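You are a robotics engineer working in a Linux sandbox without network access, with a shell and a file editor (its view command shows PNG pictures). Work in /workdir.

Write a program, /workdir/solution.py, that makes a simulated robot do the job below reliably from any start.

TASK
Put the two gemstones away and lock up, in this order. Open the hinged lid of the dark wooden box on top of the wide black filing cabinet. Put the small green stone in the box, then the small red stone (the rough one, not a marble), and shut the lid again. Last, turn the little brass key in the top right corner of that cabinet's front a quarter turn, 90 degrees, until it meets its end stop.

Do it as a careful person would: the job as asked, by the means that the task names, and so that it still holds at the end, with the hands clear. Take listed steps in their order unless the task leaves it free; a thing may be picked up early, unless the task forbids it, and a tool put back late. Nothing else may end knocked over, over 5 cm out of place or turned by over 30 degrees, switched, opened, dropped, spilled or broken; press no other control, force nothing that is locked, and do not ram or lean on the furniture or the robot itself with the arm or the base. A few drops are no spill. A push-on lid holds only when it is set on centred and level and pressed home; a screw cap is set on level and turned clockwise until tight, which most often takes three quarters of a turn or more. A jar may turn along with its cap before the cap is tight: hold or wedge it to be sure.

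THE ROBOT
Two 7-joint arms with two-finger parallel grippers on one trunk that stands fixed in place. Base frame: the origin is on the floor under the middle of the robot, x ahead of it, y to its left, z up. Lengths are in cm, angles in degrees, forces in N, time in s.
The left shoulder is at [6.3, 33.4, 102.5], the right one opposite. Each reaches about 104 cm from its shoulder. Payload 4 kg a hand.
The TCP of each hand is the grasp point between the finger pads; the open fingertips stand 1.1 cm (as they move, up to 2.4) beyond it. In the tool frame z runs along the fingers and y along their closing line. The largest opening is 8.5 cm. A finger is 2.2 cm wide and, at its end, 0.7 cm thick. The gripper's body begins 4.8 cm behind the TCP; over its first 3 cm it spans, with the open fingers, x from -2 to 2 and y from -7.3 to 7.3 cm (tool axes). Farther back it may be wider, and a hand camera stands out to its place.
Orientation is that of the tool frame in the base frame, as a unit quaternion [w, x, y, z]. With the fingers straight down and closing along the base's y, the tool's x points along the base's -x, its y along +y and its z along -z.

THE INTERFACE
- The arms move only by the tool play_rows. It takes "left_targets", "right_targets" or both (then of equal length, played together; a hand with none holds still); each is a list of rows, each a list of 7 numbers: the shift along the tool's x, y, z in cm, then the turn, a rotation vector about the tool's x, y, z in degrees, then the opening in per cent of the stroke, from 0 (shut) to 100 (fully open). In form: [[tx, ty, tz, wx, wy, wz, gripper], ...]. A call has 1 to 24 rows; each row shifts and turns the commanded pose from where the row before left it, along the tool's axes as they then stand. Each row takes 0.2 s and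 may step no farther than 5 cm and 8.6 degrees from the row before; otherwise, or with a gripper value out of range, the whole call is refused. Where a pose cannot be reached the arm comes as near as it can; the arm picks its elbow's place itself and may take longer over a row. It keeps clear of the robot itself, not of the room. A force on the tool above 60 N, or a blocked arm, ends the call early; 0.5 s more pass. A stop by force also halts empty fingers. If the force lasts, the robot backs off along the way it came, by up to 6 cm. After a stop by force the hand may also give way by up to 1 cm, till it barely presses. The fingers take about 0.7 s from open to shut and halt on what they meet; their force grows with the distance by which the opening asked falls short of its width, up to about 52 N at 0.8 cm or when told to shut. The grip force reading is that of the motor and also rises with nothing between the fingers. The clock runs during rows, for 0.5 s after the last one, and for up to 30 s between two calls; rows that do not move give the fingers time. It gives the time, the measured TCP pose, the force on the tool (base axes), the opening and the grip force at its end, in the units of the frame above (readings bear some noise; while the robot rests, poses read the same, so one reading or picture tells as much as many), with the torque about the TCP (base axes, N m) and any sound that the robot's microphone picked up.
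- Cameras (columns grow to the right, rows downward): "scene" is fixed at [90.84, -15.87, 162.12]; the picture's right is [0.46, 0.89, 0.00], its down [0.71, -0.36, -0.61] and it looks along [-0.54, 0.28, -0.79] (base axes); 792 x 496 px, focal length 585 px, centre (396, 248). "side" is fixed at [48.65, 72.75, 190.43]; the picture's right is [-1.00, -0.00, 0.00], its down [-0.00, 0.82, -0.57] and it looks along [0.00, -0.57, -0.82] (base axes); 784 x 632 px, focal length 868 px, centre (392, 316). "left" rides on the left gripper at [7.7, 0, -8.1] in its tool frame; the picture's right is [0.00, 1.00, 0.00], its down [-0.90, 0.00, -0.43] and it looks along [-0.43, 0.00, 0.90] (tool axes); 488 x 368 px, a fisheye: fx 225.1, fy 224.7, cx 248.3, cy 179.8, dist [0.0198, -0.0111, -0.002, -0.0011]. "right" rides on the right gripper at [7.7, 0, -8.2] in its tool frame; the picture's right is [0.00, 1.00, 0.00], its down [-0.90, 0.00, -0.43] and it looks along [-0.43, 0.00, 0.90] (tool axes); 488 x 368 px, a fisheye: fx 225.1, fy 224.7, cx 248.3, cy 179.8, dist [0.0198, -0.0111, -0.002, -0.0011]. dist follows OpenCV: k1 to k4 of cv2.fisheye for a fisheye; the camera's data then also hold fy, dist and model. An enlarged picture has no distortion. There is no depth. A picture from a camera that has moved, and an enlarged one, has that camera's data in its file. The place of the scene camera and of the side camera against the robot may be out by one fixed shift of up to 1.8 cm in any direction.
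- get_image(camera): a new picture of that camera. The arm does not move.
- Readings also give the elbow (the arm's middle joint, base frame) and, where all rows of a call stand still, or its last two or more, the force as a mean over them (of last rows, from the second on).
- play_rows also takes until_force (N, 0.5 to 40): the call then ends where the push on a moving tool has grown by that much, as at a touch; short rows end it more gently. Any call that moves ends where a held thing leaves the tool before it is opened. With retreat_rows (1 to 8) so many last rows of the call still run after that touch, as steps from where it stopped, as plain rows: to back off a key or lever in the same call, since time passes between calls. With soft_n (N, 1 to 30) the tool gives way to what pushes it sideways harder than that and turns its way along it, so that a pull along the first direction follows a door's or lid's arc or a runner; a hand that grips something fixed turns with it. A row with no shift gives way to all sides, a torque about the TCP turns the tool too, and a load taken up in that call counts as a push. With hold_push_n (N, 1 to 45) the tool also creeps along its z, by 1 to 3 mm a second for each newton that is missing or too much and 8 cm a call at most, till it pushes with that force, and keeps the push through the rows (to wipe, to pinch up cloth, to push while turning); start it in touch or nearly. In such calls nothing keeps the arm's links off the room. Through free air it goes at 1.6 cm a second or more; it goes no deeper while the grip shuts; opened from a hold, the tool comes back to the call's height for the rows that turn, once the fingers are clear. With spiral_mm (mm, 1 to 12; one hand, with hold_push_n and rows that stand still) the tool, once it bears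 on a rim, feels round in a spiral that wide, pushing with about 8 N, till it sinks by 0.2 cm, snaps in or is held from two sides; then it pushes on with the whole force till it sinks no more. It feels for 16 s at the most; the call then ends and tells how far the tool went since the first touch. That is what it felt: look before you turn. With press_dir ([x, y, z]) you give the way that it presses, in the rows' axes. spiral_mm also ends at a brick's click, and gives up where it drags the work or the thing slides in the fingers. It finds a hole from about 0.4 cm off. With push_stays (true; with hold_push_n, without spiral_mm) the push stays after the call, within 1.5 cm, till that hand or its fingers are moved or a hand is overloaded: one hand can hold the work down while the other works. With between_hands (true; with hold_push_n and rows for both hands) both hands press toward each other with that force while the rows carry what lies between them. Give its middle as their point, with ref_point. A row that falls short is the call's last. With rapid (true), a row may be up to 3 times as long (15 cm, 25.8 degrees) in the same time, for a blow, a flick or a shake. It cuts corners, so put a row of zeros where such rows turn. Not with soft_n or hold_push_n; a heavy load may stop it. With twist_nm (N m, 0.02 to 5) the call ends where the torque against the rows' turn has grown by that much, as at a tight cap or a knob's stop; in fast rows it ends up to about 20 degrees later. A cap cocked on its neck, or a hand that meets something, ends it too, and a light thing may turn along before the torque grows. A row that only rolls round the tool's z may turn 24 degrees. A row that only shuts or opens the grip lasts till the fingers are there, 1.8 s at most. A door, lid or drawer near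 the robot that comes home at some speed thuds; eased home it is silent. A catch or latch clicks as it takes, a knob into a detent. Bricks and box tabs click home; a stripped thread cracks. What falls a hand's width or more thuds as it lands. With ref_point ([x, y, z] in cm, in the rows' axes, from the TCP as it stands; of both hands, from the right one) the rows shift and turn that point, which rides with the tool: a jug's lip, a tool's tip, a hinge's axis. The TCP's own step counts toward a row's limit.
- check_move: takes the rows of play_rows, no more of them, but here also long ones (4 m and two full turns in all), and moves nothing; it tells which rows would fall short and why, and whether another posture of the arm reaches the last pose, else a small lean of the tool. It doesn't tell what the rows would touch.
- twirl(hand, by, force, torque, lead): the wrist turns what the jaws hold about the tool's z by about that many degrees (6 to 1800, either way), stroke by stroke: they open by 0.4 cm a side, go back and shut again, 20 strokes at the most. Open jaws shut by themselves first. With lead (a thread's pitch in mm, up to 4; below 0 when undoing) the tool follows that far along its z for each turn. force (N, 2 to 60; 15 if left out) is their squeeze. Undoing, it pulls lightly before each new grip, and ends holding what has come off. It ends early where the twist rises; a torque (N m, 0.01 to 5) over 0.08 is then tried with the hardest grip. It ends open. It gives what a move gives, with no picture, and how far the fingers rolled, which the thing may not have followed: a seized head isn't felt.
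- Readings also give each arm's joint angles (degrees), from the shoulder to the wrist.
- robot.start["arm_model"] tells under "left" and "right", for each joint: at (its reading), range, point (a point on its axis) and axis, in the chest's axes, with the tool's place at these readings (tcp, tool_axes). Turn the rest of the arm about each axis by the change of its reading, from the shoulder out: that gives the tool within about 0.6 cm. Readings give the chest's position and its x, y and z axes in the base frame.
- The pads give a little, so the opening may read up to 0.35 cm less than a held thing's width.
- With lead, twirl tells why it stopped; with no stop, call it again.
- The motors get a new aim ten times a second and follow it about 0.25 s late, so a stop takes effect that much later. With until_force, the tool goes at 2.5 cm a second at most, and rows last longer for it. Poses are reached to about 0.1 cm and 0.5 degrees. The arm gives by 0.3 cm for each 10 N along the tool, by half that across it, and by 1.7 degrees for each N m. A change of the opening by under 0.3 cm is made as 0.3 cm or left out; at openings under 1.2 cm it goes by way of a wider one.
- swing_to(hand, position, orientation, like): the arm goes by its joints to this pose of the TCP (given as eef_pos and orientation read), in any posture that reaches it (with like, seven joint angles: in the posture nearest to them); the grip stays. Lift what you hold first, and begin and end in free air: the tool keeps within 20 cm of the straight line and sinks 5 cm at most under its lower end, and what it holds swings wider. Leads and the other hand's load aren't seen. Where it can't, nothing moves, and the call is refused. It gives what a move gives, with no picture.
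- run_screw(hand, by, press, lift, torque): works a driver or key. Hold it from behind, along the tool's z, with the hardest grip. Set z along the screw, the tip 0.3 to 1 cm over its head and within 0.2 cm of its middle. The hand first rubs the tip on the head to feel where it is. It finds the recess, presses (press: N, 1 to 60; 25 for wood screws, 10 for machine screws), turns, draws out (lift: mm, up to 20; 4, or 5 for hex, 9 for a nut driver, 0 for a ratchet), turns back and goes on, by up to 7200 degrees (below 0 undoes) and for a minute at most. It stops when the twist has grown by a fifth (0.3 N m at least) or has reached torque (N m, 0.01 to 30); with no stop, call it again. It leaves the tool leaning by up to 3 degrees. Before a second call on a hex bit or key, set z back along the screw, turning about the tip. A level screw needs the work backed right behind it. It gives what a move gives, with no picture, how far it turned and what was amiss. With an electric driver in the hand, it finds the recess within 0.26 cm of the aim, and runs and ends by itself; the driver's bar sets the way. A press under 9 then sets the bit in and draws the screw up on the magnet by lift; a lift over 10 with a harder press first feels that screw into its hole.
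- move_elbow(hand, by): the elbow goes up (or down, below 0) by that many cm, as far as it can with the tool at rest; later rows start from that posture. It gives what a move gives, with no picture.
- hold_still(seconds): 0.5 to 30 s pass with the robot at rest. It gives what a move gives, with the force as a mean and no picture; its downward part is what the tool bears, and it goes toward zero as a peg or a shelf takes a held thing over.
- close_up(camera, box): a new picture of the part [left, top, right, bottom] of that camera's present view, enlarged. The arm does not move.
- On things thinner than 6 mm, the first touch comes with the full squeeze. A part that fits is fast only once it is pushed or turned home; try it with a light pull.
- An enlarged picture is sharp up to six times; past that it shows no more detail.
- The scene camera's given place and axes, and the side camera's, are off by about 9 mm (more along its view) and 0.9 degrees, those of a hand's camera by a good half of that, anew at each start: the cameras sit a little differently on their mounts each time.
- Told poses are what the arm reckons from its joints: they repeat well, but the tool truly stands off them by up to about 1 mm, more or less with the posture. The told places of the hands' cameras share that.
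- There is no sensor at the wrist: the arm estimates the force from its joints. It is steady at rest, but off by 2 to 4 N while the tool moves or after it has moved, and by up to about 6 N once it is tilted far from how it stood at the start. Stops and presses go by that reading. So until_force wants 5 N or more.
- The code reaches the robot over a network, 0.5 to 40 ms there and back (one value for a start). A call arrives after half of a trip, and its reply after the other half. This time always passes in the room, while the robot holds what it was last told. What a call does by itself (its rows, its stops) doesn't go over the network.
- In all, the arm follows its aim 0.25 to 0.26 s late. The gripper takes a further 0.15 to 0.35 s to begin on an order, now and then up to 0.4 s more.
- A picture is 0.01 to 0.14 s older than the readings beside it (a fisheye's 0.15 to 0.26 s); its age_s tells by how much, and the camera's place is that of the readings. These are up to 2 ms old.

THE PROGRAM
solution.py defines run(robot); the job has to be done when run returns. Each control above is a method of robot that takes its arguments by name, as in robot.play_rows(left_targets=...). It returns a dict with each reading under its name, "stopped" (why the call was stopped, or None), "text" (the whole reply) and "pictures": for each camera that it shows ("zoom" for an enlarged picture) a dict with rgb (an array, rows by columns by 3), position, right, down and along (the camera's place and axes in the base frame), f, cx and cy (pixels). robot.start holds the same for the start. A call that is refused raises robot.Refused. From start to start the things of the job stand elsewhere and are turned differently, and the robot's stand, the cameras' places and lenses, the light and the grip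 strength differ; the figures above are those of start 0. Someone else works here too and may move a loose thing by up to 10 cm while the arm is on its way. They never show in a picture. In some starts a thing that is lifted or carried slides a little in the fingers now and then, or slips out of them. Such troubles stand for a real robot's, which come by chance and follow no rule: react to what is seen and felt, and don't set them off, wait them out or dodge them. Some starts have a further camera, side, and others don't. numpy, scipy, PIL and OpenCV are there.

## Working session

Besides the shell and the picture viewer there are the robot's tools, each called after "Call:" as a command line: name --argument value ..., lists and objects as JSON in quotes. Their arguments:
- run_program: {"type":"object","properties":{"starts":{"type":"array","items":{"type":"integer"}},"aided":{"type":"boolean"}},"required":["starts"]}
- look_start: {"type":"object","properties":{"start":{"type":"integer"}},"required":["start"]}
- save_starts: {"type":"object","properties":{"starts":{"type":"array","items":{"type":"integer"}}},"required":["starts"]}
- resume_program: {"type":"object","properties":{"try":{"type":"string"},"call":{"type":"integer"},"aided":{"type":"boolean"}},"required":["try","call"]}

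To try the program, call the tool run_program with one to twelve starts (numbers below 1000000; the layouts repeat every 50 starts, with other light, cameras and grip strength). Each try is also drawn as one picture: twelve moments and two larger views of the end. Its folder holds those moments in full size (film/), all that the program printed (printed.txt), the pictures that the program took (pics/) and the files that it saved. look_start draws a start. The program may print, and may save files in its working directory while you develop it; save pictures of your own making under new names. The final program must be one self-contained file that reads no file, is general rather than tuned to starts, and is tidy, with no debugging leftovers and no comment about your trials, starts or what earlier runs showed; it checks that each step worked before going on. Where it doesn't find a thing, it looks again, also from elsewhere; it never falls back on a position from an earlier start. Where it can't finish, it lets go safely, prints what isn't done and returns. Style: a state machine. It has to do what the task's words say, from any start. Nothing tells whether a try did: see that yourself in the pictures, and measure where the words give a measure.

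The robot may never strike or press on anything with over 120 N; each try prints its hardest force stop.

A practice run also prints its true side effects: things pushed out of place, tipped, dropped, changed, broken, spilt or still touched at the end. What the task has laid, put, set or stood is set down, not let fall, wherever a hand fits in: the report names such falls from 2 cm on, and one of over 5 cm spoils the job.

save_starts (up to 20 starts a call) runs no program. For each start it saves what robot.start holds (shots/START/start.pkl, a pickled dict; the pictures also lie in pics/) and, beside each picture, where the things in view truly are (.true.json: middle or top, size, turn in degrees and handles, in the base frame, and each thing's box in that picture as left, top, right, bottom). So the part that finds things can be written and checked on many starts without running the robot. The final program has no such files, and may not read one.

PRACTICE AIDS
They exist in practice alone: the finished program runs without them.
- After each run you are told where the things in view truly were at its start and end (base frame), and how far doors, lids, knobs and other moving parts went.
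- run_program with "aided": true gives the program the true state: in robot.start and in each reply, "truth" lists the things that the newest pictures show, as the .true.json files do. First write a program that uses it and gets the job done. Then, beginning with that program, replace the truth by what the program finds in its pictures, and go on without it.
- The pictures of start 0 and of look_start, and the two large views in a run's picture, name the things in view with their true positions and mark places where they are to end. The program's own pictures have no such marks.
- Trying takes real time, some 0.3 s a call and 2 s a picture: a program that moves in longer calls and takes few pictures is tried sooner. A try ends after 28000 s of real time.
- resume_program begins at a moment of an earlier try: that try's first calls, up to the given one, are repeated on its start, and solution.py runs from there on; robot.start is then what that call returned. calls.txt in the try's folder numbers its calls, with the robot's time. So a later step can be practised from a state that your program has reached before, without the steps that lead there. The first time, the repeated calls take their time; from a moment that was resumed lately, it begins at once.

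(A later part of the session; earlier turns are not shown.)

Call:
run_program --starts '[1011,1012,1013,1014,1015,1016,1017,1018,1019,1020,1021,1022]' --aided false

```text
start 1011: the program ran to its end; ended at 282 s after 178 calls; force stops 0; side effects: none; picture: runs/031_start1011/film.png
truly, at the start (base frame, cm): keepsake box lid middle [67.6, -6.1, 82.8], turned to -0.0 degrees (shut 0.0, open 100.0); malachite stone middle [75.4, 14.6, 72.9], turned -8.0 degrees; keepsake box middle [67.6, -6.1, 77.0], turned 10.0 degrees; jasper stone middle [64.1, 22.8, 72.9], turned -90.0 degrees; filing cabinet key middle [58.9, -8.5, 70.1], turned to -0.0 degrees (shut 0.0, open 90.0)
truly, at the end (base frame, cm): keepsake box lid middle [67.6, -6.1, 82.8], turned to -0.0 degrees (shut 0.0, open 100.0); malachite stone middle [69.3, -7.3, 73.6], turned -46.0 degrees; keepsake box middle [67.6, -6.1, 77.0], turned 10.0 degrees; jasper stone middle [65.5, -5.2, 73.6], turned 171.0 degrees; filing cabinet key middle [58.9, -8.5, 70.1], turned to 90.0 degrees (shut 0.0, open 90.0)
truly, parts that move: keepsake box lid turns from 0 (shut) to 100 (open) degrees: -0 at the start, -0 to 96.6 on the way, -0 at the end; filing cabinet key turns from 0 (shut) to 90 (open) degrees: -0 at the start, -0 to 90 on the way, 90 at the end; wide filing cabinet upper drawer slides from 0 (shut) to 496 (open) mm: 0 at the start, 0 to 0 on the way, 0 at the end
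Done.

start 1012: the program ran to its end; ended at 278 s after 176 calls; force stops 0; side effects: none; picture: runs/031_start1012/film.png
truly, at the start (base frame, cm): keepsake box lid middle [75.5, -6.5, 82.8], turned to -0.0 degrees (shut 0.0, open 100.0); malachite stone middle [58.3, -6.5, 72.9], turned 144.0 degrees; keepsake box middle [75.5, -6.5, 77.0], turned -174.0 degrees; jasper stone middle [76.4, 17.9, 72.9], turned 101.0 degrees; filing cabinet key middle [53.9, -8.5, 70.1], turned to -0.0 degrees (shut 0.0, open 90.0)
truly, at the end (base frame, cm): keepsake box lid middle [75.4, -6.5, 82.8], turned to -0.0 degrees (shut 0.0, open 100.0); malachite stone middle [77.2, -4.4, 73.8], turned 35.0 degrees; keepsake box middle [75.4, -6.6, 77.0], turned -174.0 degrees; jasper stone middle [77.2, -8.9, 73.7], turned 129.0 degrees; filing cabinet key middle [53.9, -8.5, 70.1], turned to 90.0 degrees (shut 0.0, open 90.0)
truly, parts that move: keepsake box lid turns from 0 (shut) to 100 (open) degrees: -0 at the start, -0 to 97.7 on the way, -0 at the end; filing cabinet key turns from 0 (shut) to 90 (open) degrees: -0 at the start, -0 to 90 on the way, 90 at the end; wide filing cabinet upper drawer slides from 0 (shut) to 496 (open) mm: 0 at the start, 0 to 0 on the way, 0 at the end
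Done.

start 1013: the program ran to its end; ended at 298 s after 189 calls; force stops 0; side effects: none; picture: runs/031_start1013/film.png
truly, at the start (base frame, cm): keepsake box lid middle [77.9, -10.8, 82.8], turned to -0.0 degrees (shut 0.0, open 100.0); malachite stone middle [56.7, 12.8, 72.9], turned 59.0 degrees; keepsake box middle [77.9, -10.8, 77.0], turned -29.0 degrees; jasper stone middle [57.9, -2.9, 72.9], turned -175.0 degrees; filing cabinet key middle [48.9, -13.5, 70.1], turned to -0.0 degrees (shut 0.0, open 90.0); marble middle [55.9, 24.0, 73.2], turned 0.0 degrees; marble middle [55.9, 26.0, 73.2], turned 0.0 degrees; marble middle [57.7, 25.0, 73.2], turned 0.0 degrees; small dish middle [56.5, 25.0, 72.9], turned 0.0 degrees
truly, at the end (base frame, cm): keepsake box lid middle [78.2, -10.0, 82.8], turned to -0.0 degrees (shut 0.0, open 100.0); malachite stone middle [83.1, -9.1, 73.8], turned 8.0 degrees; keepsake box middle [78.2, -9.9, 77.0], turned -28.0 degrees; jasper stone middle [79.5, -9.5, 73.6], turned -161.0 degrees; filing cabinet key middle [48.9, -13.5, 70.1], turned to 90.0 degrees (shut 0.0, open 90.0)
truly, parts that move: keepsake box lid turns from 0 (shut) to 100 (open) degrees: -0 at the start, -0 to 93.9 on the way, -0 at the end; filing cabinet key turns from 0 (shut) to 90 (open) degrees: -0 at the start, -0 to 90 on the way, 90 at the end; wide filing cabinet upper drawer slides from 0 (shut) to 496 (open) mm: 0 at the start, 0 to 0 on the way, 0 at the end; fan speed dial turns from 0 (shut) to 120 (open) degrees: -0 at the start, -0 to -0 on the way, -0 at the end
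Done.

start 1014: the program ran to its end; ended at 354 s after 213 calls; force stops 0; side effects: none; picture: runs/031_start1014/film.png
truly, at the start (base frame, cm): keepsake box lid middle [85.6, -10.0, 82.8], turned to -0.0 degrees (shut 0.0, open 100.0); malachite stone middle [57.8, 9.5, 72.9], turned 6.0 degrees; keepsake box middle [85.6, -10.0, 77.0], turned 96.0 degrees; jasper stone middle [62.8, 6.7, 72.9], turned -82.0 degrees; filing cabinet key middle [53.9, -13.5, 70.1], turned to -0.0 degrees (shut 0.0, open 90.0); marble middle [60.9, 24.0, 73.2], turned 0.0 degrees; marble middle [60.9, 26.0, 73.2], turned 0.0 degrees; small dish middle [61.5, 25.0, 72.9], turned 0.0 degrees; marble middle [62.7, 25.0, 73.2], turned 0.0 degrees
truly, at the end (base frame, cm): keepsake box lid middle [85.2, -9.6, 82.8], turned to -0.0 degrees (shut 0.0, open 100.0); malachite stone middle [86.6, -7.5, 73.6], turned 44.0 degrees; keepsake box middle [85.2, -9.6, 77.0], turned 96.0 degrees; jasper stone middle [87.6, -11.8, 73.7], turned 137.0 degrees; filing cabinet key middle [53.9, -13.5, 70.1], turned to 90.0 degrees (shut 0.0, open 90.0)
truly, parts that move: keepsake box lid turns from 0 (shut) to 100 (open) degrees: -0 at the start, -0 to 98.1 on the way, -0 at the end; filing cabinet key turns from 0 (shut) to 90 (open) degrees: -0 at the start, -0 to 90 on the way, 90 at the end; wide filing cabinet upper drawer slides from 0 (shut) to 496 (open) mm: 0 at the start, 0 to 0 on the way, 0 at the end
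Done.

start 1015: the program ran to its end; ended at 308 s after 189 calls; force stops 0; side effects: none; picture: runs/031_start1015/film.png
truly, at the start (base frame, cm): keepsake box lid middle [62.0, -0.9, 82.8], turned to -0.0 degrees (shut 0.0, open 100.0); malachite stone middle [70.0, 19.9, 72.9], turned -62.0 degrees; keepsake box middle [62.0, -0.9, 77.0], turned 2.0 degrees; jasper stone middle [61.7, 18.5, 72.9], turned 85.0 degrees; filing cabinet key middle [53.9, -8.5, 70.1], turned to -0.0 degrees (shut 0.0, open 90.0)
truly, at the end (base frame, cm): keepsake box lid middle [62.1, 0.5, 82.8], turned to -0.0 degrees (shut 0.0, open 100.0); malachite stone middle [62.9, -0.5, 73.6], turned -53.0 degrees; keepsake box middle [62.0, 0.5, 77.0], turned 1.0 degrees; jasper stone middle [60.6, 1.3, 73.8], turned 39.0 degrees; filing cabinet key middle [53.9, -8.5, 70.1], turned to 90.0 degrees (shut 0.0, open 90.0)
truly, parts that move: keepsake box lid turns from 0 (shut) to 100 (open) degrees: -0 at the start, -0 to 93 on the way, -0 at the end; filing cabinet key turns from 0 (shut) to 90 (open) degrees: -0 at the start, -0 to 90 on the way, 90 at the end; wide filing cabinet upper drawer slides from 0 (shut) to 496 (open) mm: 0 at the start, 0 to 0 on the way, 0 at the end
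Done.

start 1016: the program ran to its end; ended at 377 s after 221 calls; force stops 0; side effects: none; picture: runs/031_start1016/film.png
truly, at the start (base frame, cm): keepsake box lid middle [66.4, -5.6, 82.8], turned to -0.0 degrees (shut 0.0, open 100.0); malachite stone middle [75.3, 25.7, 72.9], turned 110.0 degrees; keepsake box middle [66.4, -5.6, 77.0], turned -110.0 degrees; jasper stone middle [73.1, 7.4, 72.9], turned 41.0 degrees; filing cabinet key middle [53.9, -8.5, 70.1], turned to -0.0 degrees (shut 0.0, open 90.0)
truly, at the end (base frame, cm): keepsake box lid middle [66.4, -5.4, 82.8], turned to -0.0 degrees (shut 0.0, open 100.0); malachite stone middle [70.1, -4.1, 73.8], turned -142.0 degrees; keepsake box middle [66.4, -5.4, 77.0], turned -111.0 degrees; jasper stone middle [66.0, -5.6, 73.6], turned 5.0 degrees; filing cabinet key middle [53.9, -8.5, 70.1], turned to 90.0 degrees (shut 0.0, open 90.0)
truly, parts that move: keepsake box lid turns from 0 (shut) to 100 (open) degrees: -0 at the start, -0 to 97.7 on the way, -0 at the end; filing cabinet key turns from 0 (shut) to 90 (open) degrees: -0 at the start, -0 to 90 on the way, 90 at the end; wide filing cabinet upper drawer slides from 0 (shut) to 496 (open) mm: 0 at the start, 0 to 0 on the way, 0 at the end; narrow filing cabinet top drawer slides from 0 (shut) to 368 (open) mm: 0 at the start, 0 to 0 on the way, 0 at the end
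open_lid: the box is not where it was
open_lid: the box is not where it was
Done.

start 1017: the program ran to its end; ended at 327 s after 198 calls; force stops 0; side effects: none; picture: runs/031_start1017/film.png
truly, at the start (base frame, cm): keepsake box lid middle [77.0, -6.2, 82.8], turned to -0.0 degrees (shut 0.0, open 100.0); malachite stone middle [65.3, 16.4, 72.9], turned -114.0 degrees; keepsake box middle [77.0, -6.2, 77.0], turned 94.0 degrees; jasper stone middle [64.4, 4.0, 72.9], turned -63.0 degrees; filing cabinet key middle [58.9, -13.5, 70.1], turned to -0.0 degrees (shut 0.0, open 90.0)
truly, at the end (base frame, cm): keepsake box lid middle [77.1, -6.2, 82.8], turned to -0.0 degrees (shut 0.0, open 100.0); malachite stone middle [78.5, -3.9, 73.7], turned -145.0 degrees; keepsake box middle [77.1, -6.2, 77.0], turned 93.0 degrees; jasper stone middle [79.6, -8.2, 73.7], turned 167.0 degrees; filing cabinet key middle [58.9, -13.5, 70.1], turned to 90.0 degrees (shut 0.0, open 90.0)
truly, parts that move: keepsake box lid turns from 0 (shut) to 100 (open) degrees: -0 at the start, -0 to 97.5 on the way, -0 at the end; filing cabinet key turns from 0 (shut) to 90 (open) degrees: -0 at the start, -0 to 90 on the way, 90 at the end; wide filing cabinet upper drawer slides from 0 (shut) to 496 (open) mm: 0 at the start, 0 to 0 on the way, 0 at the end
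Done.

start 1018: the program ran to its end; ended at 372 s after 238 calls; force stops 0; side effects: none; picture: runs/031_start1018/film.png
truly, at the start (base frame, cm): keepsake box lid middle [87.3, -10.5, 82.8], turned to -0.0 degrees (shut 0.0, open 100.0); malachite stone middle [68.3, -1.8, 72.9], turned -71.0 degrees; keepsake box middle [87.3, -10.5, 77.0], turned -178.0 degrees; jasper stone middle [70.9, 12.8, 72.9], turned -174.0 degrees; filing cabinet key middle [48.9, -13.5, 70.1], turned to -0.0 degrees (shut 0.0, open 90.0)
truly, at the end (base frame, cm): keepsake box lid middle [86.2, -10.4, 82.8], turned to -0.0 degrees (shut 0.0, open 100.0); malachite stone middle [90.1, -9.4, 73.7], turned 20.0 degrees; keepsake box middle [86.2, -10.4, 77.0], turned -179.0 degrees; jasper stone middle [87.3, -10.0, 73.8], turned -103.0 degrees; filing cabinet key middle [48.9, -13.5, 70.1], turned to 90.0 degrees (shut 0.0, open 90.0)
truly, parts that move: keepsake box lid turns from 0 (shut) to 100 (open) degrees: -0 at the start, -0 to 98 on the way, -0 at the end; filing cabinet key turns from 0 (shut) to 90 (open) degrees: -0 at the start, -0 to 90 on the way, 90 at the end; wide filing cabinet upper drawer slides from 0 (shut) to 496 (open) mm: 0 at the start, 0 to 0 on the way, 0 at the end
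pick_stone: the green stone is not where it was
Done.

start 1019: the program ran to its end; ended at 303 s after 154 calls; force stops 0; side effects: none; picture: runs/031_start1019/film.png
truly, at the start (base frame, cm): keepsake box lid middle [64.1, -11.5, 82.8], turned to -0.0 degrees (shut 0.0, open 100.0); malachite stone middle [61.4, 10.5, 72.9], turned 42.0 degrees; keepsake box middle [64.1, -11.5, 77.0], turned 62.0 degrees; jasper stone middle [91.9, 13.7, 72.9], turned 8.0 degrees; filing cabinet key middle [53.9, -18.5, 70.1], turned to -0.0 degrees (shut 0.0, open 90.0); marble middle [60.9, 19.0, 73.2], turned 0.0 degrees; marble middle [60.9, 21.0, 73.2], turned 0.0 degrees; marble middle [62.7, 20.0, 73.2], turned 0.0 degrees; small dish middle [61.5, 20.0, 72.9], turned 0.0 degrees
truly, at the end (base frame, cm): keepsake box lid middle [56.4, -7.4, 89.0], turned to 98.5 degrees (shut 0.0, open 100.0); malachite stone middle [67.1, -10.7, 73.8], turned 10.0 degrees; keepsake box middle [64.1, -11.5, 77.0], turned 62.0 degrees; jasper stone middle [98.3, 13.4, 72.9], turned 10.0 degrees; filing cabinet key middle [53.9, -18.5, 70.1], turned to -0.0 degrees (shut 0.0, open 90.0)
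truly, parts that move: keepsake box lid turns from 0 (shut) to 100 (open) degrees: -0 at the start, -0 to 98.5 on the way, 98.5 at the end; filing cabinet key turns from 0 (shut) to 90 (open) degrees: -0 at the start, -0 to -0 on the way, -0 at the end; wide filing cabinet upper drawer slides from 0 (shut) to 496 (open) mm: 0 at the start, 0 to 0 on the way, 0 at the end
pick_stone: the stone is not in the fingers
pick_stone: neither arm can get there
pick_stone: neither arm can get there
pick_stone: neither arm can get there
pick_stone: neither arm can get there
Not done: the red stone is not in the box; the lid is not shut; the key is not turned

start 1020: the program ran to its end; ended at 290 s after 182 calls; force stops 0; side effects: none; picture: runs/031_start1020/film.png
truly, at the start (base frame, cm): keepsake box lid middle [71.8, -8.7, 82.8], turned to -0.0 degrees (shut 0.0, open 100.0); malachite stone middle [69.3, 10.4, 72.9], turned 116.0 degrees; keepsake box middle [71.8, -8.7, 77.0], turned 54.0 degrees; jasper stone middle [84.6, 14.0, 72.9], turned 178.0 degrees; filing cabinet key middle [58.9, -18.5, 70.1], turned to -0.0 degrees (shut 0.0, open 90.0)
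truly, at the end (base frame, cm): keepsake box lid middle [71.7, -8.7, 82.8], turned to -0.0 degrees (shut 0.0, open 100.0); malachite stone middle [74.4, -5.0, 73.6], turned 83.0 degrees; keepsake box middle [71.7, -8.7, 77.0], turned 53.0 degrees; jasper stone middle [72.0, -7.1, 73.6], turned 103.0 degrees; filing cabinet key middle [58.9, -18.5, 70.1], turned to 90.0 degrees (shut 0.0, open 90.0)
truly, parts that move: keepsake box lid turns from 0 (shut) to 100 (open) degrees: -0 at the start, -0 to 97.6 on the way, -0 at the end; filing cabinet key turns from 0 (shut) to 90 (open) degrees: -0 at the start, -0 to 90 on the way, 90 at the end; wide filing cabinet upper drawer slides from 0 (shut) to 496 (open) mm: 0 at the start, 0 to 0 on the way, 0 at the end
Done.

start 1021: the program ran to its end; ended at 329 s after 205 calls; force stops 0; side effects: none; picture: runs/031_start1021/film.png
truly, at the start (base frame, cm): keepsake box lid middle [66.3, -10.3, 82.8], turned to -0.0 degrees (shut 0.0, open 100.0); malachite stone middle [65.9, 6.2, 72.9], turned 48.0 degrees; keepsake box middle [66.3, -10.3, 77.0], turned 89.0 degrees; jasper stone middle [86.9, 20.3, 72.9], turned -119.0 degrees; filing cabinet key middle [58.9, -13.5, 70.1], turned to -0.0 degrees (shut 0.0, open 90.0)
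truly, at the end (base frame, cm): keepsake box lid middle [66.3, -10.3, 82.8], turned to -0.0 degrees (shut 0.0, open 100.0); malachite stone middle [67.4, -12.7, 73.7], turned 108.0 degrees; keepsake box middle [66.3, -10.3, 77.0], turned 88.0 degrees; jasper stone middle [68.0, -9.4, 73.8], turned -112.0 degrees; filing cabinet key middle [58.9, -13.5, 70.1], turned to 90.0 degrees (shut 0.0, open 90.0)
truly, parts that move: keepsake box lid turns from 0 (shut) to 100 (open) degrees: -0 at the start, -0 to 97.4 on the way, -0 at the end; filing cabinet key turns from 0 (shut) to 90 (open) degrees: -0 at the start, -0 to 90 on the way, 90 at the end; wide filing cabinet upper drawer slides from 0 (shut) to 496 (open) mm: 0 at the start, 0 to 0 on the way, 0 at the end; narrow filing cabinet top drawer slides from 0 (shut) to 368 (open) mm: 0 at the start, 0 to 0 on the way, 0 at the end
pick_stone: the green stone is not where it was
Done.

start 1022: the program ran to its end; ended at 289 s after 176 calls; force stops 0; side effects: none; picture: runs/031_start1022/film.png
truly, at the start (base frame, cm): keepsake box lid middle [68.1, -6.6, 82.8], turned to -0.0 degrees (shut 0.0, open 100.0); malachite stone middle [58.4, 17.8, 72.9], turned -131.0 degrees; keepsake box middle [68.1, -6.6, 77.0], turned 122.0 degrees; jasper stone middle [83.2, -4.4, 72.9], turned -56.0 degrees; filing cabinet key middle [53.9, -13.5, 70.1], turned to -0.0 degrees (shut 0.0, open 90.0)
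truly, at the end (base frame, cm): keepsake box lid middle [68.1, -6.6, 82.8], turned to -0.0 degrees (shut 0.0, open 100.0); malachite stone middle [67.7, -4.0, 73.7], turned -110.0 degrees; keepsake box middle [68.1, -6.6, 77.0], turned 122.0 degrees; jasper stone middle [68.8, -7.5, 73.6], turned -162.0 degrees; filing cabinet key middle [53.9, -13.5, 70.1], turned to 90.0 degrees (shut 0.0, open 90.0)
truly, parts that move: keepsake box lid turns from 0 (shut) to 100 (open) degrees: -0 at the start, -0 to 97.9 on the way, -0 at the end; filing cabinet key turns from 0 (shut) to 90 (open) degrees: -0 at the start, -0 to 90 on the way, 90 at the end; wide filing cabinet upper drawer slides from 0 (shut) to 496 (open) mm: 0 at the start, 0 to 0 on the way, 0 at the end
Done.
```

```bash
cd /workdir && ls && ls runs | tail -20 && cat runs/031_start1019/printed.txt
```

```text
__pycache__
pics
runs
shots
solution.py
src
start0
tools
view
029_start1007
030_start1001
030_start1006
030_start1007
030_start75
030_start82
030_start88
031_start1011
031_start1012
031_start1013
031_start1014
031_start1015
031_start1016
031_start1017
031_start1018
031_start1019
031_start1020
031_start1021
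031_start1022
mounts.pkl
pick_stone: the stone is not in the fingers
pick_stone: neither arm can get there
pick_stone: neither arm can get there
pick_stone: neither arm can get there
pick_stone: neither arm can get there
Not done: the red stone is not in the box; the lid is not shut; the key is not turned
```

View /workdir/runs/031_start1019/film.png

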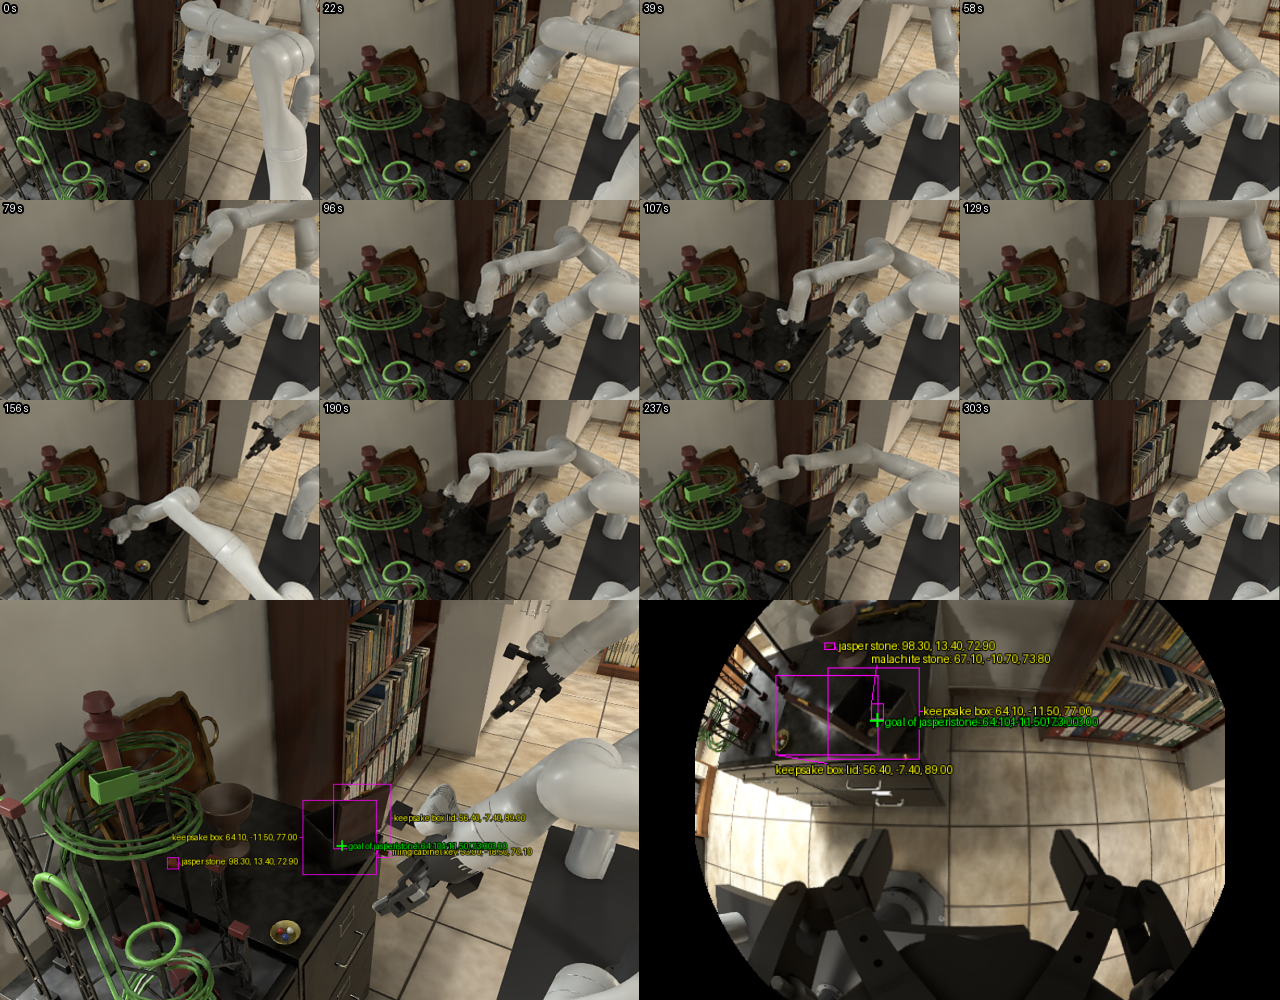

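```bash
cd /workdir && cp solution.py /tmp/solution_031.py && cp solution.py tools/solution_031.py; ls runs/031_start1019 runs/031_start1019/pics | head -120; cut -c1-170 runs/031_start1019/calls.txt | sed -n 60,150p; wc -l src/*
```

```text
runs/031_start1019:
calls.txt
film
film.png
pics
printed.txt
solution.py

runs/031_start1019/pics:
000_left.json
000_left.png
000_right.json
000_right.png
000_scene.json
000_scene.png
000_side.json
000_side.png
008_zoom.json
008_zoom.png
011_zoom.json
011_zoom.png
013_right.json
013_right.png
020_zoom.json
020_zoom.png
023_zoom.json
023_zoom.png
026_left.json
026_left.png
031_right.json
031_right.png
034_right.json
034_right.png
038_right.json
038_right.png
039_zoom.json
039_zoom.png
044_zoom.json
044_zoom.png
045_right.json
045_right.png
049_zoom.json
049_zoom.png
065_right.json
065_right.png
066_zoom.json
066_zoom.png
072_zoom.json
072_zoom.png
077_zoom.json
077_zoom.png
082_zoom.json
082_zoom.png
093_right.json
093_right.png
094_zoom.json
094_zoom.png
104_right.json
104_right.png
105_zoom.json
105_zoom.png
108_zoom.json
108_zoom.png
120_zoom.json
120_zoom.png
125_zoom.json
125_zoom.png
137_left.json
137_left.png
138_zoom.json
138_zoom.png
147_zoom.json
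147_zoom.png
153_right.json
153_right.png
154_zoom.json
154_zoom.png
158_zoom.json
158_zoom.png
164_right.json
164_right.png
165_zoom.json
165_zoom.png
169_zoom.json
169_zoom.png
175_right.json
175_right.png
176_zoom.json
176_zoom.png
180_zoom.json
180_zoom.png
60 97.3 s play_rows
61 98.3 s hold_still
62 98.4 s close_up
63 100.0 s play_rows
64 102.0 s play_rows
65 103.0 s hold_still
66 103.0 s close_up
67 104.2 s play_rows
68 105.6 s play_rows
69 107.4 s play_rows
70 110.4 s swing_to
71 111.4 s swing_to
72 113.1 s swing_to
73 114.3 s swing_to
74 115.3 s hold_still
75 115.3 s get_image
76 115.4 s close_up
77 118.0 s play_rows
78 122.2 s play_rows
79 123.3 s play_rows
80 125.0 s play_rows
81 127.2 s swing_to
82 128.9 s play_rows
83 130.0 s hold_still
84 130.0 s get_image
85 130.1 s close_up
86 133.8 s swing_to
87 134.9 s hold_still
88 134.9 s close_up
89 137.8 s swing_to
90 140.1 s swing_to
91 142.1 s swing_to
92 144.4 s swing_to
93 147.0 s swing_to
94 148.8 s swing_to
95 150.7 s swing_to
96 151.8 s play_rows
97 152.8 s hold_still
98 152.9 s close_up
99 154.4 s play_rows
100 156.3 s play_rows
101 157.4 s hold_still
102 157.4 s close_up
103 158.6 s play_rows
104 159.9 s play_rows
105 160.9 s hold_still
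106 162.1 s play_rows
107 163.6 s play_rows
108 166.8 s swing_to
109 170.5 s swing_to
110 172.7 s swing_to
111 174.3 s play_rows
112 175.3 s hold_still
113 175.3 s get_image
114 175.4 s close_up
115 179.5 s swing_to
116 181.9 s swing_to
117 184.0 s swing_to
118 186.2 s swing_to
119 188.5 s swing_to
120 189.5 s hold_still
121 189.5 s close_up
122 207.1 s hold_still
123 210.0 s swing_to
124 212.8 s swing_to
125 213.9 s hold_still
126 213.9 s get_image
127 213.9 s close_up
128 220.1 s swing_to
129 221.1 s hold_still
130 221.2 s close_up
131 236.5 s hold_still
132 238.8 s swing_to
133 240.9 s swing_to
134 241.9 s hold_still
135 241.9 s get_image
136 242.0 s close_up
137 245.6 s swing_to
138 247.6 s swing_to
139 248.6 s hold_still
140 248.7 s close_up
141 264.2 s hold_still
142 266.5 s swing_to
143 268.5 s swing_to
144 269.5 s hold_still
145 269.6 s get_image
146 269.6 s close_up
147 273.2 s swing_to
148 275.4 s swing_to
149 276.4 s hold_still
150 276.4 s close_up
   479 src/10_geometry.py
   475 src/20_planning.py
   207 src/30_views.py
   419 src/40_finding.py
   152 src/50_arm.py
   482 src/60_job.py
    96 src/90_dev.py
  2310 total
```

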